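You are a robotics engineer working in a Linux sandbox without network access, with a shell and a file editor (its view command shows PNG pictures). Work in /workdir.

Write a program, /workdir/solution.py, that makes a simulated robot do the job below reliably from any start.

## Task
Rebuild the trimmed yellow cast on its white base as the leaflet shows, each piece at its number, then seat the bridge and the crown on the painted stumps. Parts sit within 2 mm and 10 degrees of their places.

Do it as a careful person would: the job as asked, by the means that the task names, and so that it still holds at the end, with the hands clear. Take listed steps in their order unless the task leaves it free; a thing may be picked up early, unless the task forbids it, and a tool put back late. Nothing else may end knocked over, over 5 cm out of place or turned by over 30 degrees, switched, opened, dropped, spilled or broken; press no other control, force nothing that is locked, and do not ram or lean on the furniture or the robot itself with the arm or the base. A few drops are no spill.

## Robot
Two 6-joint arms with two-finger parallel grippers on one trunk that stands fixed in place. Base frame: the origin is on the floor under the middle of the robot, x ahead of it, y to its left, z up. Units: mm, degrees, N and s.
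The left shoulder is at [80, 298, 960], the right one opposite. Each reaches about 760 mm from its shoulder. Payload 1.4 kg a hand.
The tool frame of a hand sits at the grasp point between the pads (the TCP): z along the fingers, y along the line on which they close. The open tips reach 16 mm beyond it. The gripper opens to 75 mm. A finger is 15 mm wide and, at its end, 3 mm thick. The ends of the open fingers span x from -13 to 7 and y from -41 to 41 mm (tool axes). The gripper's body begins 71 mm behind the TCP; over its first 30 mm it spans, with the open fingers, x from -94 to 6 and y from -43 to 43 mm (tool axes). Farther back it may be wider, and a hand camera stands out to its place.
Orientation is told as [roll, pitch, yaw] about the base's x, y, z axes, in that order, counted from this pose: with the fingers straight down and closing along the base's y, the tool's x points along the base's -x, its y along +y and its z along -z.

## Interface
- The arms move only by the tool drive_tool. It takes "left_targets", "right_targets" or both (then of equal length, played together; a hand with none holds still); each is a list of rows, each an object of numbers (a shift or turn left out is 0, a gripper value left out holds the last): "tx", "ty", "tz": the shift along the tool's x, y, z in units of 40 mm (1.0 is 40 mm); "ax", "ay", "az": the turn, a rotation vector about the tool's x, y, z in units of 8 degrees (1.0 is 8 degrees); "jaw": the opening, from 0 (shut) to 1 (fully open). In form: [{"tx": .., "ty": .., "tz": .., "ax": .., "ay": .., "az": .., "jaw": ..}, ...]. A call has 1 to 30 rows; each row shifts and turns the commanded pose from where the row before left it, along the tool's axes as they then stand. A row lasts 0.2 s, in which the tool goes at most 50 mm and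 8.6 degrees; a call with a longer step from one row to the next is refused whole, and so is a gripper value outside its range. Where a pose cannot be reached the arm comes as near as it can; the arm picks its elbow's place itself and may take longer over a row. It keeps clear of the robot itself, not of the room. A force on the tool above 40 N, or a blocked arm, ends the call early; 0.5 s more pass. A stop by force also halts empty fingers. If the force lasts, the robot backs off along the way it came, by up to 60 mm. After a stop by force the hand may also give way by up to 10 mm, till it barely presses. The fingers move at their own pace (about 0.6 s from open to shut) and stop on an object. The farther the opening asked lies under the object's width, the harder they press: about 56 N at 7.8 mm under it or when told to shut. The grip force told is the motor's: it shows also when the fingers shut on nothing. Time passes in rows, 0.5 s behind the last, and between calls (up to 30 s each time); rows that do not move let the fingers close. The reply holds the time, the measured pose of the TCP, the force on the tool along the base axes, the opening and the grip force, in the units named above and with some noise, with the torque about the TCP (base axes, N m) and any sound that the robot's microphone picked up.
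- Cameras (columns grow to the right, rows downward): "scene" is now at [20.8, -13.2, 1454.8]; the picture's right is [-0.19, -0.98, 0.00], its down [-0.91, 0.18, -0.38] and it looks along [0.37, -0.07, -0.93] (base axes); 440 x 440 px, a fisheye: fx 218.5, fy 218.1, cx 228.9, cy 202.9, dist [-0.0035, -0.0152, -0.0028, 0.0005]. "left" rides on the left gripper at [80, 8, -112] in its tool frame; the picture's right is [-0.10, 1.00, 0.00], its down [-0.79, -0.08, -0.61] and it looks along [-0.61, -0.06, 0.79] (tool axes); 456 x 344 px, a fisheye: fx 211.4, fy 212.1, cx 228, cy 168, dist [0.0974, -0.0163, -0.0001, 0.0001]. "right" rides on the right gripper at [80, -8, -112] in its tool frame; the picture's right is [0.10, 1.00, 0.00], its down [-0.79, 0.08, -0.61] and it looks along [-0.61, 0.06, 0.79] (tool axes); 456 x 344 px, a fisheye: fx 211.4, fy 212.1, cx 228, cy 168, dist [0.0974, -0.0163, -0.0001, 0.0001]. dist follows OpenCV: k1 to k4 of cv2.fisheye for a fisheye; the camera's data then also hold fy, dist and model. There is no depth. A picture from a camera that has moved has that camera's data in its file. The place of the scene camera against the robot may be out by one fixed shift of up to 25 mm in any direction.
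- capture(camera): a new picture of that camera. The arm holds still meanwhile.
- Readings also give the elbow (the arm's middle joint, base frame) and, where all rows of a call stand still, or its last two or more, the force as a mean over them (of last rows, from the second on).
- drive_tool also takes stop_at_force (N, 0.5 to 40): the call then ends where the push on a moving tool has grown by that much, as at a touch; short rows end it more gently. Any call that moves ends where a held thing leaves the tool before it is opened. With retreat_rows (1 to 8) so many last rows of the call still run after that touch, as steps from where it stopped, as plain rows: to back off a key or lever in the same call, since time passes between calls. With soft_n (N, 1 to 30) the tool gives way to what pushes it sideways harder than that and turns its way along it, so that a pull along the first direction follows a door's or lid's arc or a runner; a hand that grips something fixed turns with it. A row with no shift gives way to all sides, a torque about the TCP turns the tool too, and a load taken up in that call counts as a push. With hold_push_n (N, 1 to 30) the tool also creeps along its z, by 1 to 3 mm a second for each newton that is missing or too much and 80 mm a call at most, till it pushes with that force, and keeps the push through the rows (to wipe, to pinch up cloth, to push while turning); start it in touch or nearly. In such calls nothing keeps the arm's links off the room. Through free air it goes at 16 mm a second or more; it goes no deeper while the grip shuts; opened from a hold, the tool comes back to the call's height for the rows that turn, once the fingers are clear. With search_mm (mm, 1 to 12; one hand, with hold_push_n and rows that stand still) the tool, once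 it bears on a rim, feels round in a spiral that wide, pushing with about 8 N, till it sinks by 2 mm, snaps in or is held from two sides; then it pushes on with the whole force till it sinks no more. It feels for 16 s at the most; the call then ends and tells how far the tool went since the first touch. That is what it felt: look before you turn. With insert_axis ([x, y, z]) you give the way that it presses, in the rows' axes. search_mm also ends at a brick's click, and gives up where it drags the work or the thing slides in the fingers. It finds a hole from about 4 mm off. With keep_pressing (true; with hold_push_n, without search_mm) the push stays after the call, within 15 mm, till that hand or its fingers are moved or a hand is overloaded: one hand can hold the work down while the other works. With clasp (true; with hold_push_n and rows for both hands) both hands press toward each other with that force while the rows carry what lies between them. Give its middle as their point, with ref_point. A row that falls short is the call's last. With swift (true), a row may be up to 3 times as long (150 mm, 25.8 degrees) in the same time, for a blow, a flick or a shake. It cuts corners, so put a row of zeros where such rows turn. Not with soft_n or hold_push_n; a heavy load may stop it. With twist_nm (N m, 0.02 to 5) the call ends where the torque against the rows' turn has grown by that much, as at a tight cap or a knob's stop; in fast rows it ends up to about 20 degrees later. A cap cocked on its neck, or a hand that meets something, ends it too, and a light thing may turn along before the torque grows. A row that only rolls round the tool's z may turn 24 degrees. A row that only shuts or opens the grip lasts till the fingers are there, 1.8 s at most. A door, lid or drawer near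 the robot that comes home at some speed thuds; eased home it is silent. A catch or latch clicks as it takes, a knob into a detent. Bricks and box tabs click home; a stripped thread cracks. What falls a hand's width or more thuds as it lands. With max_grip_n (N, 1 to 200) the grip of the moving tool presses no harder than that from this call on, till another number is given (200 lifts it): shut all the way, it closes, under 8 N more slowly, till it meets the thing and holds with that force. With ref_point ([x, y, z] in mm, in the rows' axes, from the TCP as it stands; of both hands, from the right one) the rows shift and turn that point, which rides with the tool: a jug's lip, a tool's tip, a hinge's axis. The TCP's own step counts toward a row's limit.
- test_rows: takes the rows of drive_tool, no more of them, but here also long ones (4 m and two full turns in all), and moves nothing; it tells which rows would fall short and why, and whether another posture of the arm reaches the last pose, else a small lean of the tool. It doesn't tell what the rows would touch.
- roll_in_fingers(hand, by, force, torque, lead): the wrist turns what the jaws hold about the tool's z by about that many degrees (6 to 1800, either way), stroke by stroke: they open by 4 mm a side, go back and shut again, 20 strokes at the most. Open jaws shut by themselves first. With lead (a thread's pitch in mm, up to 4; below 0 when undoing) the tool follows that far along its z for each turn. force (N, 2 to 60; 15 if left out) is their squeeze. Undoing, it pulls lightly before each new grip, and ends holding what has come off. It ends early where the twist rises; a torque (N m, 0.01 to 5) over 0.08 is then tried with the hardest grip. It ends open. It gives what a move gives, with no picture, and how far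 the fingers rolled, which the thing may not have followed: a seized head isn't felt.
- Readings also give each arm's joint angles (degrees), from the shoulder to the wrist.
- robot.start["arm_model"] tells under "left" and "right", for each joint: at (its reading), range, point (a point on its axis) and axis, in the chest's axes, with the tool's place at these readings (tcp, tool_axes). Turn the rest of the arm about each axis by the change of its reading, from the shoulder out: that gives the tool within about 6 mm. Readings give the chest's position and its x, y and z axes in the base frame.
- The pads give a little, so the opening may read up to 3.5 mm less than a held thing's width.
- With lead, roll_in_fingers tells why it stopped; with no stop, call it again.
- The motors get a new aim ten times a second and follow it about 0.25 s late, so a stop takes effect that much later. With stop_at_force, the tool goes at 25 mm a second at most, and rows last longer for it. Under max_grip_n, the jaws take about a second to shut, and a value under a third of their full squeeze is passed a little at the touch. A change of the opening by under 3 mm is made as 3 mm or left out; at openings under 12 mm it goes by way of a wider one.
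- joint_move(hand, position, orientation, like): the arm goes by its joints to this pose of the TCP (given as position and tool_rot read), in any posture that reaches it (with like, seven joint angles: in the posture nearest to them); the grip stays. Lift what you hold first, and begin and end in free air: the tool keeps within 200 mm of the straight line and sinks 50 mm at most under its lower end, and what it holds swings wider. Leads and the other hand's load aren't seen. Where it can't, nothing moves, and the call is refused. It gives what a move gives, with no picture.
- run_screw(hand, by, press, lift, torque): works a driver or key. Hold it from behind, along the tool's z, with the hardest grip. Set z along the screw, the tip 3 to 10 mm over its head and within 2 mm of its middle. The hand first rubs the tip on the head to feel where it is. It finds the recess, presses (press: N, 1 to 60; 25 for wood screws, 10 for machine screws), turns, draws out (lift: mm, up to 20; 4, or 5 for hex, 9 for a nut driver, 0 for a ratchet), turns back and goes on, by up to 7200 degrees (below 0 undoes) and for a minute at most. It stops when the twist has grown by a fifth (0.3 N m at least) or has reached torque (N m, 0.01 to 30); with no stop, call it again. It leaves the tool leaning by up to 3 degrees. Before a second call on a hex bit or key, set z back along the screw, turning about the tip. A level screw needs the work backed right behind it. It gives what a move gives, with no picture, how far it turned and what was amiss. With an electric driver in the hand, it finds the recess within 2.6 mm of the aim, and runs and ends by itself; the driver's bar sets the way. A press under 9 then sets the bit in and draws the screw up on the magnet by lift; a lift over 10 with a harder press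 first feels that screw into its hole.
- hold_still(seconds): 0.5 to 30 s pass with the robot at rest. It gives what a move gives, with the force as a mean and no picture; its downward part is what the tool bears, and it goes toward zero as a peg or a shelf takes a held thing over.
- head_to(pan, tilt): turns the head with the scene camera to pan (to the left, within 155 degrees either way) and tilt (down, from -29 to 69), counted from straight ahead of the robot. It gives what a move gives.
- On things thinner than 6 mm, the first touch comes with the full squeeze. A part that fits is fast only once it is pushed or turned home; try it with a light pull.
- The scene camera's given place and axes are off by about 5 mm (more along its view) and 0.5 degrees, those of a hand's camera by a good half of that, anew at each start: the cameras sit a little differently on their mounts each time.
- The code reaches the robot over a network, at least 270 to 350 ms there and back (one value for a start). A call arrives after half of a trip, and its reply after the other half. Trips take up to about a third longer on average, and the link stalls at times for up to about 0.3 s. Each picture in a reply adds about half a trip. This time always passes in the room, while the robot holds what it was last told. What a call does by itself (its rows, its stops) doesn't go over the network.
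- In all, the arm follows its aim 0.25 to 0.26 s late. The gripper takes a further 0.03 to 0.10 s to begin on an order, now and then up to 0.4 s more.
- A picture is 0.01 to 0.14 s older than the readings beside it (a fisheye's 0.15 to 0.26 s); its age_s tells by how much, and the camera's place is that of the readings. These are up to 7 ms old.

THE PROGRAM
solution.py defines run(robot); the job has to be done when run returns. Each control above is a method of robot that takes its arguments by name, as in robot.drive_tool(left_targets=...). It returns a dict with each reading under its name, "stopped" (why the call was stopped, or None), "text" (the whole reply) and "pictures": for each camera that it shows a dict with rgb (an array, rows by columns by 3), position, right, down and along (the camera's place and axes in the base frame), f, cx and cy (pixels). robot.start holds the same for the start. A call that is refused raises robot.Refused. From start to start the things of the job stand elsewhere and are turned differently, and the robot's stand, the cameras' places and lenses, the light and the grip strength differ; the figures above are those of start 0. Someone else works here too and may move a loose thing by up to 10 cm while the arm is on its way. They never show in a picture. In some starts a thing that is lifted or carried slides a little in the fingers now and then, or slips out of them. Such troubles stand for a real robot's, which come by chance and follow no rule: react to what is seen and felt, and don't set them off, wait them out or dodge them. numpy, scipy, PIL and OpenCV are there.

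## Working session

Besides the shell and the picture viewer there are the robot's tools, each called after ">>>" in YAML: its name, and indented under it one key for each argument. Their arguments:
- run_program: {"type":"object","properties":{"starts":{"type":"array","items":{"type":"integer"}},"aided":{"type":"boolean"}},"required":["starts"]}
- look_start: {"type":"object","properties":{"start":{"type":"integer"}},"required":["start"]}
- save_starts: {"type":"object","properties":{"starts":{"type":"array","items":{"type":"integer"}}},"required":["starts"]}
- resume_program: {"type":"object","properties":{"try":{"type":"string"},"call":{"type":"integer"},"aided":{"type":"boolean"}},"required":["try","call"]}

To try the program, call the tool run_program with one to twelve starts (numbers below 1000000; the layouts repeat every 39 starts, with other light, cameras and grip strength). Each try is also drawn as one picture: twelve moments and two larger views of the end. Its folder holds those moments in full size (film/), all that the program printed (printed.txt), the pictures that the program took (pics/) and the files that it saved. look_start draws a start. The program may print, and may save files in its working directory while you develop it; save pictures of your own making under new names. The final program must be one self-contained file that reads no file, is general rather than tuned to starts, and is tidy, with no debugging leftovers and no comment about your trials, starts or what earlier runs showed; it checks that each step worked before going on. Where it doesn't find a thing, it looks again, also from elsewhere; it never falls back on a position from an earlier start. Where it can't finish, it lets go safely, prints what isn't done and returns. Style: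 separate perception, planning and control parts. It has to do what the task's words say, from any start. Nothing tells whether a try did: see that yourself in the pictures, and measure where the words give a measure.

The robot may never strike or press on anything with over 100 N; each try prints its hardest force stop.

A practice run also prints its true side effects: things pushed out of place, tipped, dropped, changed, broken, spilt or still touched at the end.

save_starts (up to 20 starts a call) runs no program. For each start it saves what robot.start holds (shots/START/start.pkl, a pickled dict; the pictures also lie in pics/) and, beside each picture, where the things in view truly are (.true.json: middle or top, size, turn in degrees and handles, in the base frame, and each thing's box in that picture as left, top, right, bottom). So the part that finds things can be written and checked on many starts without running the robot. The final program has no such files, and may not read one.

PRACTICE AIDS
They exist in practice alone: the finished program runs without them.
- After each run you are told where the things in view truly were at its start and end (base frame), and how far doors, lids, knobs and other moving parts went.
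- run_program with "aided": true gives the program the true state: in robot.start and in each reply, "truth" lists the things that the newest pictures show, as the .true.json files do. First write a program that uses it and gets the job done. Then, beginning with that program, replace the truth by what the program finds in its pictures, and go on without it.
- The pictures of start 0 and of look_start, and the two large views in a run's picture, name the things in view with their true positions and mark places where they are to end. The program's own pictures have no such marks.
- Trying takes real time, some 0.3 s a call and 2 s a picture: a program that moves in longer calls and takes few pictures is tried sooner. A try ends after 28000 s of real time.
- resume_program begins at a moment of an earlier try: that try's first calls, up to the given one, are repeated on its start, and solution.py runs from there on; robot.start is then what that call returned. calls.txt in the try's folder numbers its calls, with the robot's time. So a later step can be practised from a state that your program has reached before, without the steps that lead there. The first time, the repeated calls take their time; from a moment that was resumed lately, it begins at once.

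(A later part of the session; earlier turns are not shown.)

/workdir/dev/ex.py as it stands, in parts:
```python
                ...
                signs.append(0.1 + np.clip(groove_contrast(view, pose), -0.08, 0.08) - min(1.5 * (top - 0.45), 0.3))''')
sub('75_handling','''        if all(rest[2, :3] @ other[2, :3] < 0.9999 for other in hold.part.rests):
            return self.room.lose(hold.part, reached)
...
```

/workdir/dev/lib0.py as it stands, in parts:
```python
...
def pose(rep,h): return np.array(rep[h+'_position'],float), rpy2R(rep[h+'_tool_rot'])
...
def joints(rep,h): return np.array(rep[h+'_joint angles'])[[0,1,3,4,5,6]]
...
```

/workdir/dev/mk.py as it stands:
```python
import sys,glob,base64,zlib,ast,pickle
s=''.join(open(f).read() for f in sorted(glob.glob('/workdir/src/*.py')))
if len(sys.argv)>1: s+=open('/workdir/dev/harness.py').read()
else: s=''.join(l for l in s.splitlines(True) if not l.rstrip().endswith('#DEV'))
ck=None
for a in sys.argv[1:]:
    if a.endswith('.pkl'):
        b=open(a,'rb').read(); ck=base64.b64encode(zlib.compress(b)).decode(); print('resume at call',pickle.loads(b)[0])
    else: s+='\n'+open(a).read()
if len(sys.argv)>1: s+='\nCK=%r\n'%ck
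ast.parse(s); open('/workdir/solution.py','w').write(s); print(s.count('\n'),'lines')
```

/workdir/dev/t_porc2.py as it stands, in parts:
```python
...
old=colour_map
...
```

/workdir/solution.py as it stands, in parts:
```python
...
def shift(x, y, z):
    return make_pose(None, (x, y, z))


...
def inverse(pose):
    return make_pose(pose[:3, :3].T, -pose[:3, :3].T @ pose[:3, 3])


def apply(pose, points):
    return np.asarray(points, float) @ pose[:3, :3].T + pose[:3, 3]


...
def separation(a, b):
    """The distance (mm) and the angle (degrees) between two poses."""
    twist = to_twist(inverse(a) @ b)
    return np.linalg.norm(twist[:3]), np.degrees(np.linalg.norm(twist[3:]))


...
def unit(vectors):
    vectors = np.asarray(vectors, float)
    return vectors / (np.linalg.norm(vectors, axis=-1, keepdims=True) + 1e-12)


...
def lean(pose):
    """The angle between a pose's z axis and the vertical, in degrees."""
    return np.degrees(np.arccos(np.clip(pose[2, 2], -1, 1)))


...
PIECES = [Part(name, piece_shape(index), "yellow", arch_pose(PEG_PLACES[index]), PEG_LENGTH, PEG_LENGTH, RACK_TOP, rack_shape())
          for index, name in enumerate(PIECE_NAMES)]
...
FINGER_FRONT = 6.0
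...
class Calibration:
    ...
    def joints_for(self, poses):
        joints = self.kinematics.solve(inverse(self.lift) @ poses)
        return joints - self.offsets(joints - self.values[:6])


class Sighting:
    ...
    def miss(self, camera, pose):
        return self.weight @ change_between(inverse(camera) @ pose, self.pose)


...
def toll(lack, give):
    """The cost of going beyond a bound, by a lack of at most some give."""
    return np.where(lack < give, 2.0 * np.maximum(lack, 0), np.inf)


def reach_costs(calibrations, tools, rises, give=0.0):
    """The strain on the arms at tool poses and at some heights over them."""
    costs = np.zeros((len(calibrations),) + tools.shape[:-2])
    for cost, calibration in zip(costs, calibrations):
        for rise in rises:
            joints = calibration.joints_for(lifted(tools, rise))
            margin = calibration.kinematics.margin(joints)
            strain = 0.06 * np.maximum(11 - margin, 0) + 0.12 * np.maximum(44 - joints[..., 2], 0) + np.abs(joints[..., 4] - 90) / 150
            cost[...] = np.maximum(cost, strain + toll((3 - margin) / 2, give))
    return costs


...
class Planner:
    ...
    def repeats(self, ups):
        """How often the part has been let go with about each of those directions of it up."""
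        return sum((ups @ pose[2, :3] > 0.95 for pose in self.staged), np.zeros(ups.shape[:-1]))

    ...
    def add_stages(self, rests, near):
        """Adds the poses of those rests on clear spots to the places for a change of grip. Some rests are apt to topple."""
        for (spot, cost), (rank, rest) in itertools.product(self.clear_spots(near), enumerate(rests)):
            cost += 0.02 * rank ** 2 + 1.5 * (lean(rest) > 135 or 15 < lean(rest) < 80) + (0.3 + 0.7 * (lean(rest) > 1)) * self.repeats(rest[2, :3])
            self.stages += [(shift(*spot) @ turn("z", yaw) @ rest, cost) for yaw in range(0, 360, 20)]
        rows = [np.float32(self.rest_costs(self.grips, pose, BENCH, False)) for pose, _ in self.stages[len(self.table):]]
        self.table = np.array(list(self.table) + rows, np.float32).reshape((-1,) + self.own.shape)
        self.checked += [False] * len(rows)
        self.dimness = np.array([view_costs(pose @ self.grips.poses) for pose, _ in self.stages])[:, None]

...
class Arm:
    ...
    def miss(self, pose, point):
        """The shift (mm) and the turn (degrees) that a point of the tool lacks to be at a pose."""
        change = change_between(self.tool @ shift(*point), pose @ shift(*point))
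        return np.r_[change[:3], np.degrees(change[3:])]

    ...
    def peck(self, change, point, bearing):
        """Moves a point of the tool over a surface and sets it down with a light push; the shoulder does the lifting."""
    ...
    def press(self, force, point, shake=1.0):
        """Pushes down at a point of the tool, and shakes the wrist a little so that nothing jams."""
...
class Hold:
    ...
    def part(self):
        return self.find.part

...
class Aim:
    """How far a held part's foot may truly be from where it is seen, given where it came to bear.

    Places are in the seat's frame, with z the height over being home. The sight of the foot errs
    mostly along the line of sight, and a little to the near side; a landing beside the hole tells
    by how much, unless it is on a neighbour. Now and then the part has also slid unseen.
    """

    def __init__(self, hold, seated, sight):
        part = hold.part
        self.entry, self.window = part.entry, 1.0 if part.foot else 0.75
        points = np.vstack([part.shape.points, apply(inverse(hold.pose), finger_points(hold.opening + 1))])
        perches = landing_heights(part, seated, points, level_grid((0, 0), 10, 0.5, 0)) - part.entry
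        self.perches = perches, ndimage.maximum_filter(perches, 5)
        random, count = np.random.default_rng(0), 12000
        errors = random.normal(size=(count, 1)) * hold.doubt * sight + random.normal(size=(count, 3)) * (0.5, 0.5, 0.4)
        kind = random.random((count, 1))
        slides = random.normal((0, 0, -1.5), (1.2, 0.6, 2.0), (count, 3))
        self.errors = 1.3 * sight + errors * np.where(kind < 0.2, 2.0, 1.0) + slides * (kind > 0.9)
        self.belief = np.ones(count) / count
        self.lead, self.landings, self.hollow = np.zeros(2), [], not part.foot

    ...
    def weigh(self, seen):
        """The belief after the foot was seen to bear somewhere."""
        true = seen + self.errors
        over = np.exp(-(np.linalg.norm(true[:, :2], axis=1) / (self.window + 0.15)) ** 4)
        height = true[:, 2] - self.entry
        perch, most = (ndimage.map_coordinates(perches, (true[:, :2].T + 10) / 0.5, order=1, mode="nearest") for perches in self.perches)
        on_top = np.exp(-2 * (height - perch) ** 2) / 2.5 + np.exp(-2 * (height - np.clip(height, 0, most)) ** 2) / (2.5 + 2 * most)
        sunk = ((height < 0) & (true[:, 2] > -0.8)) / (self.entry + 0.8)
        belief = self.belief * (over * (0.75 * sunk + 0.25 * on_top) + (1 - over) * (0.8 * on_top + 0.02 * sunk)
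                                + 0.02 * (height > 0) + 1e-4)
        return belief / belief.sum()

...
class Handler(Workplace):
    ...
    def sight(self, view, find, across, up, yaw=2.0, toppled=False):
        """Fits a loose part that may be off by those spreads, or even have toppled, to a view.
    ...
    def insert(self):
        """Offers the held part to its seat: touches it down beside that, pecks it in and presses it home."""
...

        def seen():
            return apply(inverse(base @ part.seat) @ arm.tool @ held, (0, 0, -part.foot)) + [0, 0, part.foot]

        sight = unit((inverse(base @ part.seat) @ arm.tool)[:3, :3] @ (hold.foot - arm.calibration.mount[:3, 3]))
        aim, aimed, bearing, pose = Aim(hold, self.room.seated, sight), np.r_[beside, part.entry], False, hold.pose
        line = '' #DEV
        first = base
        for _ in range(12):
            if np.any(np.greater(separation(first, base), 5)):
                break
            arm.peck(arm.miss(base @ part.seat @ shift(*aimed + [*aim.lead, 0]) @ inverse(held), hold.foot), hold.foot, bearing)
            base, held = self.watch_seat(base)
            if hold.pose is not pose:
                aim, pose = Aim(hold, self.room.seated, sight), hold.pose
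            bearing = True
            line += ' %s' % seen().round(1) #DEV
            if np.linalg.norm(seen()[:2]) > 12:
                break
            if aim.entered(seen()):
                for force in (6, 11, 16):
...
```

```bash
cd /workdir && cat > /tmp/e1.py <<'E'
import sys; sys.path.insert(0,'dev'); from ed import *
sub('57_grips', '''            strain = 0.06 * np.maximum(11 - margin, 0) + 0.12 * np.maximum(44 - joints[..., 2], 0) + np.abs(joints[..., 4] - 90) / 150
            cost[...] = np.maximum(cost, strain + toll((3 - margin) / 2, give))
''','''            stretch = 0.12 * np.maximum(44 - joints[..., 2], 0) + 0.45 * np.maximum(39 - joints[..., 2], 0)
            strain = stretch + 0.06 * np.maximum(11 - margin, 0) + np.abs(joints[..., 4] - 90) / 150
            cost[...] = np.maximum(cost, strain + toll((3 - margin) / 2, give))
''')
sub('57_grips', '''            cost += 0.02 * rank ** 2 + 1.5 * (lean(rest) > 135 or 15 < lean(rest) < 80) + (0.3 + 0.7 * (lean(rest) > 1)) * self.repeats(rest[2, :3])
''','''            cost += 0.02 * rank ** 2 + 1.5 * (lean(rest) > 135 or 15 < lean(rest) < 80)
            cost += (0.3 + 0.7 * (lean(rest) > 1)) * self.repeats(rest[2, :3])
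''')
sub('75_handling','''        self.perches = perches, ndimage.maximum_filter(perches, 5)
''','''        self.perches = perches, ndimage.minimum_filter(perches, 7), ndimage.maximum_filter(perches, 5)
''')
sub('75_handling','''        errors = random.normal(size=(count, 1)) * hold.doubt * sight + random.normal(size=(count, 3)) * (0.5, 0.5, 0.4)
''','''        doubt, bias = max(hold.doubt, 1 + 5 * (0.6 + sight[2])), np.clip(-5 * (0.55 + sight[2]), -1.2, 1.2)
        errors = random.normal(size=(count, 1)) * doubt * sight + random.normal(size=(count, 3)) * (0.5, 0.5, 0.4)
''')
sub('75_handling','''        self.errors = 1.3 * sight + errors''','''        self.errors = bias * sight + errors''')
sub('75_handling','''    mostly along the line of sight, and a little to the near side; a landing beside the hole tells
    by how much, unless it is on a neighbour. Now and then the part has also slid unseen.
''','''    mostly along the line of sight, the more so the flatter that is; a landing beside the hole tells
    by how much, unless it is on a neighbour. Now and then the part has also slid unseen.
''')
sub('75_handling','''        perch, most = (ndimage.map_coordinates(perches, (true[:, :2].T + 10) / 0.5, order=1, mode="nearest") for perches in self.perches)
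        on_top = np.exp(-2 * (height - perch) ** 2) / 2.5 + np.exp(-2 * (height - np.clip(height, 0, most)) ** 2) / (2.5 + 2 * most)
''','''        cells = (true[:, :2].T + 10) / 0.5
        perch, least, most = (ndimage.map_coordinates(perches, cells, order=1, mode="nearest") for perches in self.perches)
        on_top = (np.maximum(np.exp(-2 * (height - perch) ** 2), 0.5 * np.exp(-2 * (height - least) ** 2)) / 2.5
                  + np.exp(-2 * (height - np.clip(height, 0, most)) ** 2) / (2.5 + 2 * most))
''')
sub('75_handling','''        for _ in range(12):
            if np.any(np.greater(separation(first, base), 5)):
                break
            arm.peck(arm.miss(base @ part.seat @ shift(*aimed + [*aim.lead, 0]) @ inverse(held), hold.foot), hold.foot, bearing)
''','''        for pecks in range(12):
            if np.any(np.greater(separation(first, base), 5)):
                break
            arm.peck(arm.miss(base @ part.seat @ shift(*aimed + [*aim.lead, 0]) @ inverse(held), hold.foot), hold.foot, bearing)
            if pecks >= 4:
                arm.press(5, hold.foot)
''')
E
python /tmp/e1.py && python dev/mk.py && awk 'length>140{print FILENAME":"FNR": "$0}' solution.py | cut -c1-220; ls dev/*.py | tr '\n' ' '; cat dev/t_err.py | head -50
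```

```text
3151 lines
solution.py:511:         cuts = [[(x, side * (tenths / 20 + y), z) for x, y in ((FINGER_FRONT, inner), (FINGER_FRONT, outer), (back, rear), (back, rear + 0.5 * outer))]
solution.py:1385:     starts = [(height, 0) for height in np.linspace(0, part.entry, 4)] + [(0.45 * part.entry, 180), (0.7 * part.entry, 180)] * (part in PIECES)
solution.py:1605:             joints = calibration.joints_for(shift(*(away - drawn_in * unit((pose[:3, 3] - calibration.kinematics.root) * [1, 1, 0]))) @ pose)
solution.py:2375:         targets = [apply(self.room.leaflet, (middle + x, y, 0)) for x, y in ((-170, -260), (-170, -90), (0, -90), (0, -270), (190, -260), (190, -90))]
dev/arm_fit.py dev/arm_fit2.py dev/arm_fit3.py dev/arm_fit4.py dev/base_fit.py dev/cal2.py dev/cal3.py dev/crop.py dev/ed.py dev/env.py dev/ex.py dev/exp_a.py dev/exp_b.py dev/exp_c.py dev/exp_cal.py dev/exp_d.py dev/exp_e.py dev/exp_f.py dev/exp_f2.py dev/exp_f3.py dev/exp_fr.py dev/exp_one.py dev/exp_rep.py dev/exp_run.py dev/exp_s.py dev/exp_t.py dev/fit2.py dev/fit3.py dev/fit4.py dev/fit5.py dev/fit6.py dev/fr_an.py dev/harness.py dev/lib0.py dev/mk.py dev/mkset.py dev/mont.py dev/pm.py dev/reach.py dev/rs.py dev/sv.py dev/sv2.py dev/t.py dev/t2.py dev/t_abs.py dev/t_aim.py dev/t_all.py dev/t_basin.py dev/t_cal.py dev/t_cases.py dev/t_cast.py dev/t_chk.py dev/t_chk2.py dev/t_chk3.py dev/t_cr.py dev/t_cr2.py dev/t_cr3.py dev/t_cr4.py dev/t_cr5.py dev/t_cr6.py dev/t_cr7.py dev/t_cr8.py dev/t_depth.py dev/t_dest.py dev/t_dump.py dev/t_err.py dev/t_ex.py dev/t_ex2.py dev/t_faces.py dev/t_faces2.py dev/t_faces3.py dev/t_facets.py dev/t_false.py dev/t_g.py dev/t_held.py dev/t_hid.py dev/t_hv.py dev/t_id.py dev/t_map.py dev/t_marg.py dev/t_mem.py dev/t_moves.py dev/t_near.py dev/t_ng2.py dev/t_nogrip.py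 dev/t_noway.py dev/t_num.py dev/t_off.py dev/t_opt.py dev/t_opt2.py dev/t_p2.py dev/t_park.py dev/t_plan.py dev/t_porc.py dev/t_porc2.py dev/t_porc3.py dev/t_porc4.py dev/t_porc5.py dev/t_post.py dev/t_post2.py dev/t_post3.py dev/t_post4.py dev/t_post5.py dev/t_put.py dev/t_put2.py dev/t_q4.py dev/t_reach.py dev/t_rel.py dev/t_rest.py dev/t_rests.py dev/t_riv.py dev/t_roll.py dev/t_rough.py dev/t_seat.py dev/t_send.py dev/t_send2.py dev/t_send3.py dev/t_seq.py dev/t_set.py dev/t_setv.py dev/t_sight.py dev/t_sights.py dev/t_slide.py dev/t_stray.py dev/t_surv.py dev/t_top.py dev/t_tr.py dev/t_track.py dev/t_x.py dev/tab.py dev/tr.py dev/vis0.py dev/vs.py dev/xlib.py dev/zv.py exec(open("dev/env.py").read())
import re
rows=[]
for run in sorted(glob.glob('runs/058_*')+glob.glob('runs/061_*')):
    L=pickle.load(open(run+'/log.pkl','rb')); S=[l.split() for l in open(run+'/say.txt')]
    picks=[(int(a[0]),a) for a in S if len(a)>1 and a[1]=='pick']
    for k,(c,a) in enumerate(picks):
        end=picks[k+1][0] if k+1<len(picks) else 1e9
        E=[e for e in L if e['kind']=='shot' and e['what']=='held' and c<e['call']<end and e.get('cast') is not None and e.get('truth')]
        sg=[e for e in L if e['kind']=='shot' and e['what']=='sight' and e['call']<c][-1]
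        errs=[]
        for e in E[2:7]:
            P,T=e['parts'][0]; t=[t for t in e['truth'] if t['name'].endswith(P.name)]; b=[t for t in e['truth'] if 'cast base' in t['name']]
            if not t or not b: continue
            P=[p for p in PARTS if p.name==P.name][0]
            B=shift(*b[0]['centre'][:2],794)@turn('z',b[0]['yaw']); 
            if not errs: dy=round((heading(e['cast'])-heading(B))/90)*90
            B=B@turn('z',dy)
            true=apply(inverse(B@P.seat),np.array(t[0]['centre'],float)); seen=apply(inverse(e['cast']@P.seat)@T,P.middle)
            sight=unit(inverse(e['cast']@P.seat)[:3,:3]@(apply(T,(0,0,-P.foot))-e['camera'][:3,3])); errs.append(true-seen)
        if len(errs)>2:
            er=np.mean(errs,0); ps=unit(sg['parts'][0][1][:3,3]-sg['camera'][:3,3]); off=a[a.index('off')+1]
            outc=[x[1] for x in S if len(x)>1 and c<int(x[0])<end and x[1] in('in','out')]; n=[sum(w.startswith('[') for w in x[:x.index('aim')] ) if 'aim' in x else 12 for x in S if len(x)>1 and c<int(x[0])<end and x[1] in('in','out')]
            rows.append((run[5:],c,P.name[:5],-ps[2],er@sight,*(er-sight*(er@sight)),np.nan if off=='None' else float(off),outc[:1],n[:1],sg['guess'].racked))
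pickle.dump(rows,open('dev/errs.pkl','wb'))
A=np.array([r[3:9] for r in rows],float); por=np.array([r[2] in('crown','bridg') for r in rows])
for nm,m0 in (('pieces',~por),('porc',por)):
  for lo,hi in ((0,.45),(.45,.6),(.6,.72),(.72,1)):
    for f in (0,1):
        m=m0&(A[:,0]>=lo)&(A[:,0]<hi)&(np.isnan(A[:,5])==f)
        if m.any(): print(nm,lo,hi,'felt' if not f else 'none',m.sum(),'along %.1f+-%.1f'%(A[m,1].mean(),A[m,1].std()),'rest',A[m,2:5].mean(0).round(1),A[m,2:5].std(0).round(1),'pecks %.1f'%np.mean([r[10][0] for r,x in zip(rows,m) if x and r[10]]))
for r in rows:
    if r[10] and r[10][0]>4: print(r[:3],np.round(r[3:9],1),r[9:])
```

```bash
cd /workdir && sed -i 's/outc\[:1\],n\[:1\],sg\[.guess.\].racked))/outc[:1],n[:1],sg["guess"].racked,-sight[2]))/' dev/t_err.py && cat >> dev/t_err.py <<'E'
X=np.array([(r[3],r[-1],r[4]) for r in rows]); 
for cols in ([0],[1],[0,1]):
    M=np.c_[X[:,cols],np.ones(len(X))]; c=np.linalg.lstsq(M,X[:,2],rcond=None)[0]; print(cols,c.round(2),(X[:,2]-M@c).std().round(2))
print([tuple(x.round(2)) for x in X if abs(x[0]-x[1])>0.1])
E
python dev/t_err.py | cut -c1-600 | sed 's/np.float64//g' | head -50
```

```text
pieces 0 0.45 felt 6 along -1.6+-1.3 rest [ 0.1 -0.1  0.1] [0.2 0.3 0.3] pecks 7.3
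pieces 0 0.45 none 1 along -0.2+-0.0 rest [-0.4 -0.1 -0.3] [0. 0. 0.] pecks 2.0
pieces 0.45 0.6 felt 16 along 0.0+-1.4 rest [-0.   0.1 -0.1] [0.2 0.3 0.2] pecks 2.1
pieces 0.6 0.72 felt 22 along 0.4+-1.0 rest [-0.1  0.1 -0.1] [0.3 0.5 0.3] pecks 2.2
pieces 0.6 0.72 none 2 along 0.2+-0.5 rest [0.4 0.2 0.4] [0.1 0.2 0.1] pecks 2.0
pieces 0.72 1 felt 64 along 0.9+-1.2 rest [-0.1  0.1 -0. ] [0.5 0.5 0.4] pecks 2.4
pieces 0.72 1 none 5 along 1.9+-2.3 rest [-0.1 -0.1 -0.2] [0.7 0.5 0.3] pecks 2.0
porc 0 0.45 felt 1 along 1.0+-0.0 rest [0.4 0.4 0.8] [0. 0. 0.] pecks 2.0
porc 0.45 0.6 felt 7 along -0.1+-0.9 rest [0.  0.1 0.6] [0.4 0.4 0.2] pecks 2.4
porc 0.45 0.6 none 2 along -0.2+-0.1 rest [0.3 0.4 0.5] [0.1 0.1 0.3] pecks 2.0
porc 0.6 0.72 felt 8 along 0.7+-1.1 rest [-0.2 -0.   0.4] [0.4 0.2 0.3] pecks 6.6
porc 0.6 0.72 none 2 along 0.1+-0.9 rest [2.1 0.2 2.6] [1.5 0.3 1.8] pecks 7.5
porc 0.72 1 felt 14 along 0.4+-1.1 rest [-0.  -0.1  0.2] [0.6 0.4 0.3] pecks 2.9
('058_start90', 609, 'bridg') [ 0.7 -1.2 -0.8  0.1  0.8  4.1] (['out'], [12], True, (0.7066059888468235))
('061_start80', 672, 'crown') [ 0.7 -1.1  0.5 -0.1  0.5  0.6] (['out'], [12], True, (0.6921214794879262))
('061_start83', 944, 'crown') [ 0.6 -0.8  3.6  0.5  4.4  nan] (['out'], [12], True, (0.6282602095364959))
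('061_start87', 417, 'molar') [ 0.8  0.   0.6 -0.2 -0.4 -2.1] (['out'], [12], False, (0.8353800929769266))
('061_start87', 589, 'molar') [ 1.  -1.6 -0.4  0.8  1.5 -3.5] (['out'], [12], False, (0.22666766678960934))
('061_start87', 952, 'crown') [ 0.8 -0.1  0.5 -0.1 -0.3 -0.2] (['out'], [12], True, (0.8167049643069377))
('061_start88', 704, 'crown') [ 0.7  1.6 -0.3 -0.   0.3  2.9] (['out'], [12], False, (0.718356883755248))
('061_start89', 851, 'molar') [ 0.4 -2.9 -0.1 -0.3 -0.1  3.3] (['out'], [12], False, (0.46214803658320375))
('061_start89', 942, 'molar') [ 0.4 -2.3  0.3 -0.3  0.6  3. ] (['out'], [12], False, (0.4620718691261898))
('061_start89', 1102, 'molar') [ 0.4 -2.4  0.1 -0.2  0.2  2.8] (['out'], [12], False, (0.47164303971441707))
[0] [ 3.24 -1.83] 1.24
[1] [ 3.77 -2.28] 1.21
[0, 1] [ 1.22  2.86 -2.49] 1.2
[((0.2), (0.98), (-1.58)), ((0.98), (0.23), (-1.58)), ((0.98), (0.18), (-1.51))]
```

```bash
cd /workdir && sed -n 505,516p solution.py; sed -n 1378,1400p solution.py; sed -n 1598,1610p solution.py; sed -n 2370,2380p solution.py
```

```text
@functools.lru_cache(maxsize=None)
def fingers_shape(tenths):
    """Both fingers in the tool's frame, at an opening in tenths of a mm."""
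    parts = []
    for side in (-1, 1):
        cuts = [[(x, side * (tenths / 20 + y), z) for x, y in ((FINGER_FRONT, inner), (FINGER_FRONT, outer), (back, rear), (back, rear + 0.5 * outer))]
                for z, back, inner, outer, rear in FINGER_CUTS]
        parts += [(cuts[0] + cuts[1], "black"), (cuts[1] + cuts[2], "black"), (cuts[2] + cuts[3], "hidden")]
    return Shape(parts, spacing=1.5)


    """Fits a part where it should sit. Returns its pose in the frame of its seat, and how well that agrees."""
    others, local = [other for other in seated if other is not part], []
    for view in views:
        fit = follow_base(in_frame(view, np.eye(4), [(part.shape, base @ part.seat)]), base, others, 3.5)
        local.append(in_frame(view, fit.pose @ part.seat, [(cast_shape(tuple(others)), fit.pose)]))
        local[-1].steadiness = information(0.04, 0.1)
    fits, doubts = [], []
    starts = [(height, 0) for height in np.linspace(0, part.entry, 4)] + [(0.45 * part.entry, 180), (0.7 * part.entry, 180)] * (part in PIECES)
    for height, angle in starts:
        across, askew = 0.02 + 0.05 * height, 0.3 + 0.2 * height
        prior = information((across, across, 2.0), (askew, 2.0 if part is BRIDGE else askew, askew))
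        fits.append(fit_shape(part.shape, shift(0, 0, height) @ turn("z", angle), prior, local, (4, 3, 2)))
    scores = [agreement(part, fit, local) - 0.004 * fit.pose[2, 3] for fit in fits]
    return fits[np.argmax(scores)].pose, max(scores)


def strays(view, base, seated):
    """The points over the base where a view shows yellow that does not belong there, the largest first."""
    points = apply(base, level_grid((0, 0), 50, 1, 5))
    pixels = view.picture.project(points)
    known = view.meets([(cast_shape(tuple(seated)), base)] + view.others, pixels.reshape(-1, 2))[1].reshape(pixels.shape[:2])
    bare = cv2.erode(np.uint8(np.isin(known, ("white", "hidden")) & view.picture.covers(pixels)), disc(2)) > 0
    crowd, spots = ndimage.uniform_filter(np.float32(bare & (view.picture.sample(pixels, view.picture.map_of("yellow")) > 0.4)), 9), []

    def lowest(poses):
        return carried(poses, finger_points(opening) if load is None else load)[..., 2].min(-1)

    def raised(pose, rise, back):
        away = -room.leaflet[:3, 1] * back + [0, 0, rise]
        for drawn_in in (0, 25, 50, 90):
            joints = calibration.joints_for(shift(*(away - drawn_in * unit((pose[:3, 3] - calibration.kinematics.root) * [1, 1, 0]))) @ pose)
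            if calibration.kinematics.margin(joints) > 0:
                break
        return joints

    def stretch(a, b, straight):
            self.room.survey.add(picture)

    def survey(self, turned=0.0):
        """Looks over the bench in front of the leaflet with both hands' cameras."""
        middle = apply(inverse(self.room.leaflet), self.room.base[:3, 3])[0]
        targets = [apply(self.room.leaflet, (middle + x, y, 0)) for x, y in ((-170, -260), (-170, -90), (0, -90), (0, -270), (190, -260), (190, -90))]
        for arm in sorted(self.arms, key=lambda arm: arm is not self.active):
            arm.jaw = 0.0
            for target in targets:
                outward = unit((target - arm.kinematics.root) * [1, 1, 0])
                side = unit(apply(turn("z", turned), -0.45 * outward) + [0, 0, 1])
```

```bash
cd /workdir && cat > /tmp/e2.py <<'E'
import sys,glob; sys.path.insert(0,'dev'); from ed import *
def anysub(old,new):
    for f in sorted(glob.glob('src/*.py')):
        if old in open(f).read():
            sub(f[4:-3],old,new); return
    print('NOT FOUND',old[:40])
anysub('''        cuts = [[(x, side * (tenths / 20 + y), z) for x, y in ((FINGER_FRONT, inner), (FINGER_FRONT, outer), (back, rear), (back, rear + 0.5 * outer))]
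''','''        cuts = [[(x, side * (tenths / 20 + y), z)
                 for x, y in ((FINGER_FRONT, inner), (FINGER_FRONT, outer), (back, rear), (back, rear + 0.5 * outer))]
''')
anysub('''    fits, doubts = [], []
    starts = [(height, 0) for height in np.linspace(0, part.entry, 4)] + [(0.45 * part.entry, 180), (0.7 * part.entry, 180)] * (part in PIECES)
    for height, angle in starts:
''','''    fits, starts = [], [(height, 0) for height in np.linspace(0, part.entry, 4)]
    for height, angle in starts + [(0.45 * part.entry, 180), (0.7 * part.entry, 180)] * (part in PIECES):
''')
anysub('''        away = -room.leaflet[:3, 1] * back + [0, 0, rise]
        for drawn_in in (0, 25, 50, 90):
            joints = calibration.joints_for(shift(*(away - drawn_in * unit((pose[:3, 3] - calibration.kinematics.root) * [1, 1, 0]))) @ pose)
''','''        away, outward = -room.leaflet[:3, 1] * back + [0, 0, rise], unit((pose[:3, 3] - calibration.kinematics.root) * [1, 1, 0])
        for drawn_in in (0, 25, 50, 90):
            joints = calibration.joints_for(shift(*away - drawn_in * outward) @ pose)
''')
anysub('''        targets = [apply(self.room.leaflet, (middle + x, y, 0)) for x, y in ((-170, -260), (-170, -90), (0, -90), (0, -270), (190, -260), (190, -90))]
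''','''        places = (-170, -260), (-170, -90), (0, -90), (0, -270), (190, -260), (190, -90)
        targets = [apply(self.room.leaflet, (middle + x, y, 0)) for x, y in places]
''')
E
python /tmp/e2.py && python dev/mk.py && awk 'length>140' solution.py | wc -l && python dev/mk.py dev/exp_run.py && cat dev/exp_run.py
```

```text
3152 lines
0
3247 lines
def run(robot):
    robot=Proxy(robot); t0=time.process_time()
    try:
        if CK:
            w,=restore(); w.room.last_seen={k:v for k,v in w.room.last_seen.items() if np.ndim(v)==2}
            w.cast_in_doubt=True; w.offered=False; w.missed=None
            for a in w.arms:
                was=a.motors; a._read(robot.start)
                if np.abs(was-a.motors).max()>3:
                    a.joints=None; a._read(robot.start); a.command=a.kinematics.forward(a.motors); a.reset_command(); a.jaw=a.opening/75
                    if np.abs(a.motors-w.PARKED).max()>10: w.active=a
        else:
            w=Job(robot); w.get_ready(); checkpoint('0',w)
            say([(p.name[:3],round(float(f.score),1),round(lean(f.pose)),'R'*int(f.racked)) for p,f in w.room.loose.items() if f.score<1.05 or lean(f.pose)>1], len(w.room.loose))
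        w.assemble()
        w.leave(); print('DONE')
    except Exception: print(traceback.format_exc()[-400:])
    finally: save_log(); say('cpu',round(time.process_time()-t0),'t',robot.last.get('time'))
```

>>> run_program:
  starts: [94,95,96,97,98,99,100,101]
  aided: true

```text
start 94: the program ran to its end; ended at 1789 s after 784 calls; force stops 0; side effects: none; picture: runs/063_start94/film.png
truly, at the start (base frame, mm): white cast base middle [460.0, -68.0, 767.0], turned 150.0 degrees; red die middle [564.0, -31.0, 754.0], turned 85.0 degrees; gap piece middle [343.0, -40.0, 756.0], turned 131.0 degrees; blue die middle [440.0, -267.0, 754.0], turned -160.0 degrees; short front piece middle [343.0, -103.0, 755.0], turned -23.0 degrees; long front piece middle [508.0, -289.0, 755.0], turned 127.0 degrees; green die middle [406.0, -136.0, 754.0], turned -125.0 degrees; molar piece middle [421.0, -164.0, 745.0], turned -55.0 degrees; porcelain bridge middle [382.0, 44.0, 766.0], turned -42.0 degrees; wooden die rack middle [332.0, -13.0, 753.0], turned -42.0 degrees; wooden die rack middle [554.0, -135.0, 753.0], turned -41.0 degrees
truly, at the end (base frame, mm): white cast base middle [460.0, -68.0, 767.0], turned 150.0 degrees; red die middle [476.0, -93.0, 798.0], turned 66.0 degrees; gap piece middle [480.0, -83.0, 795.0], turned 74.0 degrees; blue die middle [482.0, -74.0, 798.0], turned 82.0 degrees; short front piece middle [479.0, -58.0, 799.0], turned 114.0 degrees; long front piece middle [457.0, -48.0, 799.0], turned -165.0 degrees; green die middle [438.0, -59.0, 798.0], turned -133.0 degrees; molar piece middle [431.0, -67.0, 799.0], turned -125.0 degrees; porcelain bridge middle [479.0, -84.0, 812.0], turned 74.0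 degrees; porcelain crown middle [438.0, -59.0, 812.0], turned -133.0 degrees
Trouble: the blue die is not where it was
Trouble: the molar piece is not where it was
Trouble: the molar piece is not where it was
DONE

start 95: the program ran to its end; ended at 1865 s after 844 calls; force stops 0; side effects: none; picture: runs/063_start95/film.png
truly, at the start (base frame, mm): white cast base middle [438.0, -61.0, 767.0], turned -129.0 degrees; red die middle [352.0, -119.0, 754.0], turned -96.0 degrees; gap piece middle [487.0, 30.0, 751.0], turned 43.0 degrees; blue die middle [355.0, -182.0, 754.0], turned 52.0 degrees; short front piece middle [353.0, 8.0, 760.0], turned -42.0 degrees; long front piece middle [479.0, -206.0, 760.0], turned -43.0 degrees; green die middle [518.0, 16.0, 754.0], turned 161.0 degrees; porcelain bridge middle [402.0, 65.0, 766.0], turned -42.0 degrees; wooden die rack middle [352.0, 8.0, 753.0], turned -42.0 degrees; wooden die rack middle [505.0, -180.0, 753.0], turned -43.0 degrees; cast leaflet middle [721.0, 31.0, 873.0], turned -39.0 degrees
truly, at the end (base frame, mm): white cast base middle [438.0, -61.0, 767.0], turned -129.0 degrees; red die middle [464.0, -49.0, 798.0], turned 146.0 degrees; gap piece middle [455.0, -44.0, 795.0], turned 157.0 degrees; blue die middle [446.0, -41.0, 798.0], turned 164.0 degrees; short front piece middle [430.0, -41.0, 799.0], turned -164.0 degrees; long front piece middle [418.0, -62.0, 799.0], turned -85.0 degrees; green die middle [425.0, -82.0, 798.0], turned -50.0 degrees; molar piece middle [432.0, -90.0, 799.0], turned -40.0 degrees; porcelain bridge middle [455.0, -46.0, 812.0], turned 154.0 degrees; porcelain crown middle [425.0, -82.0, 812.0], turned -49.0 degrees
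Trouble: the gap piece is not where it was
Trouble: the gap piece is not where it was
Trouble: the gap piece is not where it was
DONE

start 96: the program ran to its end; ended at 1411 s after 649 calls; force stops 0; side effects: none; picture: runs/063_start96/film.png
truly, at the start (base frame, mm): white cast base middle [451.0, 51.0, 767.0], turned -42.0 degrees; red die middle [412.0, 160.0, 754.0], turned -25.0 degrees; gap piece middle [341.0, 157.0, 756.0], turned -45.0 degrees; blue die middle [502.0, 129.0, 754.0], turned -176.0 degrees; short front piece middle [356.0, 86.0, 755.0], turned 37.0 degrees; long front piece middle [459.0, -90.0, 760.0], turned -49.0 degrees; green die middle [363.0, -45.0, 754.0], turned -118.0 degrees; molar piece middle [328.0, 12.0, 745.0], turned 89.0 degrees; porcelain bridge middle [367.0, 185.0, 766.0], turned -45.0 degrees; wooden die rack middle [314.0, 130.0, 753.0], turned -45.0 degrees; wooden die rack middle [487.0, -67.0, 753.0], turned -49.0 degrees; cast leaflet middle [633.0, 207.0, 873.0], turned -49.0 degrees; bur stand middle [568.0, -165.0, 751.0], turned -45.0 degrees; black sanding drum middle [634.0, -61.0, 767.0], turned -45.0 degrees
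truly, at the end (base frame, mm): white cast base middle [451.0, 52.0, 767.0], turned -42.0 degrees; red die middle [441.0, 79.0, 798.0], turned -127.0 degrees; gap piece middle [435.0, 70.0, 795.0], turned -120.0 degrees; blue die middle [431.0, 62.0, 798.0], turned -109.0 degrees; short front piece middle [431.0, 45.0, 799.0], turned -76.0 degrees; long front piece middle [450.0, 31.0, 799.0], turned 4.0 degrees; green die middle [471.0, 37.0, 798.0], turned 35.0 degrees; molar piece middle [479.0, 44.0, 799.0], turned 41.0 degrees; porcelain bridge middle [436.0, 71.0, 812.0], turned -119.0 degrees; porcelain crown middle [470.0, 38.0, 812.0], turned 35.0 degrees
Trouble: the molar piece is not where it was
Trouble: the molar piece is not where it was
DONE

start 97: the program ran to its end; ended at 1389 s after 608 calls; force stops 0; side effects: none; picture: runs/063_start97/film.png
truly, at the start (base frame, mm): white cast base middle [458.0, -67.0, 767.0], turned -149.0 degrees; red die middle [490.0, -285.0, 754.0], turned -44.0 degrees; blue die middle [353.0, -110.0, 754.0], turned 7.0 degrees; short front piece middle [345.0, -3.0, 760.0], turned -45.0 degrees; long front piece middle [500.0, -192.0, 760.0], turned -45.0 degrees; green die middle [424.0, -176.0, 754.0], turned 112.0 degrees; molar piece middle [531.0, -266.0, 745.0], turned 6.0 degrees; porcelain bridge middle [398.0, 52.0, 766.0], turned -45.0 degrees; wooden die rack middle [345.0, -3.0, 753.0], turned -45.0 degrees; cast leaflet middle [710.0, 53.0, 873.0], turned -37.0 degrees; wooden die rack middle [527.0, -166.0, 753.0], turned -45.0 degrees
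truly, at the end (base frame, mm): white cast base middle [458.0, -67.0, 767.0], turned -149.0 degrees; red die middle [487.0, -64.0, 798.0], turned 129.0 degrees; gap piece middle [480.0, -56.0, 795.0], turned 134.0 degrees; blue die middle [474.0, -50.0, 798.0], turned 145.0 degrees; short front piece middle [458.0, -45.0, 799.0], turned 176.0 degrees; long front piece middle [439.0, -60.0, 799.0], turned -102.0 degrees; green die middle [439.0, -81.0, 798.0], turned -72.0 degrees; molar piece middle [443.0, -91.0, 799.0], turned -64.0 degrees; porcelain bridge middle [481.0, -58.0, 812.0], turned 135.0 degrees; porcelain crown middle [439.0, -81.0, 812.0], turned -72.0 degrees
DONE

start 98: the program ran to its end; ended at 503 s after 214 calls; force stops 0; side effects: none; picture: runs/063_start98/film.png
truly, at the start (base frame, mm): white cast base middle [389.0, 74.0, 767.0], turned 124.0 degrees; gap piece middle [427.0, 199.0, 751.0], turned -9.0 degrees; short front piece middle [341.0, 195.0, 760.0], turned -43.0 degrees; long front piece middle [512.0, -141.0, 755.0], turned 104.0 degrees; molar piece middle [445.0, -97.0, 745.0], turned -59.0 degrees; porcelain bridge middle [392.0, 251.0, 766.0], turned -43.0 degrees; wooden die rack middle [340.0, 195.0, 753.0], turned -43.0 degrees; wooden die rack middle [508.0, 35.0, 753.0], turned -50.0 degrees; bur stand middle [568.0, -94.0, 751.0], turned -45.0 degrees; black sanding drum middle [634.0, 10.0, 767.0], turned -45.0 degrees; blue drying rack middle [653.0, -9.0, 749.0], turned -45.0 degrees
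truly, at the end (base frame, mm): white cast base middle [389.0, 74.0, 767.0], turned 124.0 degrees; red die middle [532.0, 165.0, 754.0], turned 64.0 degrees; gap piece middle [427.0, 199.0, 751.0], turned -9.0 degrees; blue die middle [503.0, 140.0, 754.0], turned -61.0 degrees; short front piece middle [341.0, 195.0, 760.0], turned -43.0 degrees; long front piece middle [512.0, -141.0, 755.0], turned 104.0 degrees; green die middle [464.0, 158.0, 754.0], turned -116.0 degrees; molar piece middle [445.0, -97.0, 745.0], turned -59.0 degrees; porcelain bridge middle [392.0, 251.0, 766.0], turned -43.0 degrees; porcelain crown middle [537.0, 60.0, 766.0], turned -50.0 degrees; wooden die rack middle [508.0, 35.0, 753.0], turned -50.0 degrees; wooden die rack middle [340.0, 195.0, 753.0], turned -43.0 degrees; blue polishing lens middle [615.0, 29.0, 764.0], turned -45.0 degrees; black sanding drum middle [634.0, 10.0, 767.0], turned -45.0 degrees; bur stand middle [568.0, -94.0, 751.0], turned -45.0 degrees; green polishing cone middle [653.0, -9.0, 770.0], turned -45.0 degrees
Trouble: the right camera does not see the base well
Trouble: the right camera does not see the base well
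Trouble: the right camera does not see the base well
('0',w)
                  ~~~~~~~~~~~^^
  File "solution.py", line 3075, in get_ready
    self.persist(find_base_and_arms, 4, "the base is not found")
    ~~~~~~~~~~~~^^^^^^^^^^^^^^^^^^^^^^^^^^^^^^^^^^^^^^^^^^^^^^^^
  File "solution.py", line 3061, in persist
    raise Hopeless("%s (%s)" % (failure, trouble))
<run_path>.Hopeless: the base is not found (the right camera does not see the base well)

start 99: the program ran to its end; ended at 1966 s after 902 calls; force stops 0; side effects: none; picture: runs/063_start99/film.png
truly, at the start (base frame, mm): white cast base middle [472.0, -129.0, 767.0], turned 148.0 degrees; red die middle [619.0, -103.0, 754.0], turned -175.0 degrees; gap piece middle [529.0, -19.0, 751.0], turned 177.0 degrees; blue die middle [393.0, -301.0, 754.0], turned 80.0 degrees; short front piece middle [248.0, -94.0, 755.0], turned 64.0 degrees; long front piece middle [374.0, -175.0, 755.0], turned -15.0 degrees; green die middle [630.0, -289.0, 754.0], turned 34.0 degrees; molar piece middle [535.0, -244.0, 760.0], turned -49.0 degrees; porcelain bridge middle [436.0, -13.0, 766.0], turned -44.0 degrees; wooden die rack middle [384.0, -69.0, 753.0], turned -44.0 degrees; wooden die rack middle [535.0, -244.0, 753.0], turned -49.0 degrees; bur stand middle [603.0, -342.0, 751.0], turned -45.0 degrees; black sanding drum middle [669.0, -237.0, 767.0], turned -45.0 degrees; blue drying rack middle [688.0, -257.0, 749.0], turned -45.0 degrees; white felt wheel middle [707.0, -276.0, 763.0], turned -45.0 degrees; pink grinding stone middle [726.0, -295.0, 766.0], turned -45.0 degrees
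truly, at the end (base frame, mm): white cast base middle [471.0, -129.0, 767.0], turned 148.0 degrees; red die middle [487.0, -154.0, 798.0], turned 63.0 degrees; gap piece middle [491.0, -145.0, 795.0], turned 71.0 degrees; blue die middle [493.0, -136.0, 798.0], turned 81.0 degrees; short front piece middle [490.0, -120.0, 799.0], turned 113.0 degrees; long front piece middle [469.0, -109.0, 799.0], turned -169.0 degrees; green die middle [449.0, -119.0, 798.0], turned -136.0 degrees; molar piece middle [443.0, -127.0, 799.0], turned -127.0 degrees; porcelain bridge middle [490.0, -145.0, 812.0], turned 72.0 degrees; porcelain crown middle [450.0, -119.0, 812.0], turned -136.0 degrees
Trouble: the green die is not where it was
Trouble: the green die is not where it was
Trouble: the green die is not where it was
Trouble: the fingers do not hold the crown as meant
Trouble: the fingers do not hold the crown as meant
DONE

start 100: the program ran to its end; ended at 1301 s after 607 calls; force stops 0; side effects: none; picture: runs/063_start100/film.png
truly, at the start (base frame, mm): white cast base middle [496.0, -93.0, 767.0], turned -83.0 degrees; red die middle [414.0, -122.0, 754.0], turned -177.0 degrees; gap piece middle [385.0, -39.0, 751.0], turned -123.0 degrees; blue die middle [467.0, -4.0, 754.0], turned 2.0 degrees; short front piece middle [422.0, 98.0, 755.0], turned -180.0 degrees; long front piece middle [418.0, -189.0, 760.0], turned -90.0 degrees; green die middle [388.0, -86.0, 754.0], turned 158.0 degrees; molar piece middle [366.0, -253.0, 745.0], turned 99.0 degrees; porcelain bridge middle [532.0, 51.0, 766.0], turned -90.0 degrees; wooden die rack middle [455.0, -190.0, 753.0], turned -90.0 degrees; wooden die rack middle [455.0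, 50.0, 753.0], turned -90.0 degrees; bur stand middle [435.0, -318.0, 751.0], turned -90.0 degrees; white felt wheel middle [555.0, -345.0, 763.0], turned -90.0 degrees; blue drying rack middle [555.0, -318.0, 749.0], turned -90.0 degrees; pink grinding stone middle [555.0, -371.0, 766.0], turned -90.0 degrees
truly, at the end (base frame, mm): white cast base middle [496.0, -93.0, 767.0], turned -83.0 degrees; red die middle [506.0, -65.0, 798.0], turned -168.0 degrees; gap piece middle [496.0, -68.0, 795.0], turned -160.0 degrees; blue die middle [487.0, -72.0, 798.0], turned -150.0 degrees; short front piece middle [476.0, -84.0, 799.0], turned -118.0 degrees; long front piece middle [482.0, -108.0, 799.0], turned -40.0 degrees; molar piece middle [512.0, -117.0, 799.0], turned 3.0 degrees; porcelain bridge middle [497.0, -69.0, 812.0], turned -159.0 degrees
DONE

start 101: the program ran to its end; ended at 1693 s after 761 calls; force stops 0; side effects: none; picture: runs/063_start101/film.png
truly, at the start (base frame, mm): white cast base middle [454.0, -116.0, 767.0], turned 148.0 degrees; red die middle [485.0, -313.0, 754.0], turned -153.0 degrees; blue die middle [344.0, -156.0, 754.0], turned -26.0 degrees; short front piece middle [481.0, 42.0, 755.0], turned -141.0 degrees; long front piece middle [536.0, -227.0, 760.0], turned -45.0 degrees; green die middle [573.0, -5.0, 754.0], turned -80.0 degrees; molar piece middle [429.0, -231.0, 745.0], turned -143.0 degrees; porcelain bridge middle [429.0, 10.0, 766.0], turned -44.0 degrees; wooden die rack middle [376.0, -46.0, 753.0], turned -44.0 degrees; wooden die rack middle [562.0, -202.0, 753.0], turned -45.0 degrees
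truly, at the end (base frame, mm): white cast base middle [454.0, -116.0, 767.0], turned 148.0 degrees; red die middle [469.0, -141.0, 798.0], turned 62.0 degrees; gap piece middle [472.0, -131.0, 795.0], turned 72.0 degrees; blue die middle [475.0, -122.0, 798.0], turned 80.0 degrees; short front piece middle [473.0, -106.0, 799.0], turned 112.0 degrees; long front piece middle [451.0, -95.0, 799.0], turned -166.0 degrees; green die middle [432.0, -105.0, 798.0], turned -136.0 degrees; molar piece middle [425.0, -113.0, 799.0], turned -126.0 degrees; porcelain bridge middle [471.0, -132.0, 812.0], turned 69.0 degrees; porcelain crown middle [432.0, -106.0, 812.0], turned -136.0 degrees
DONE
```

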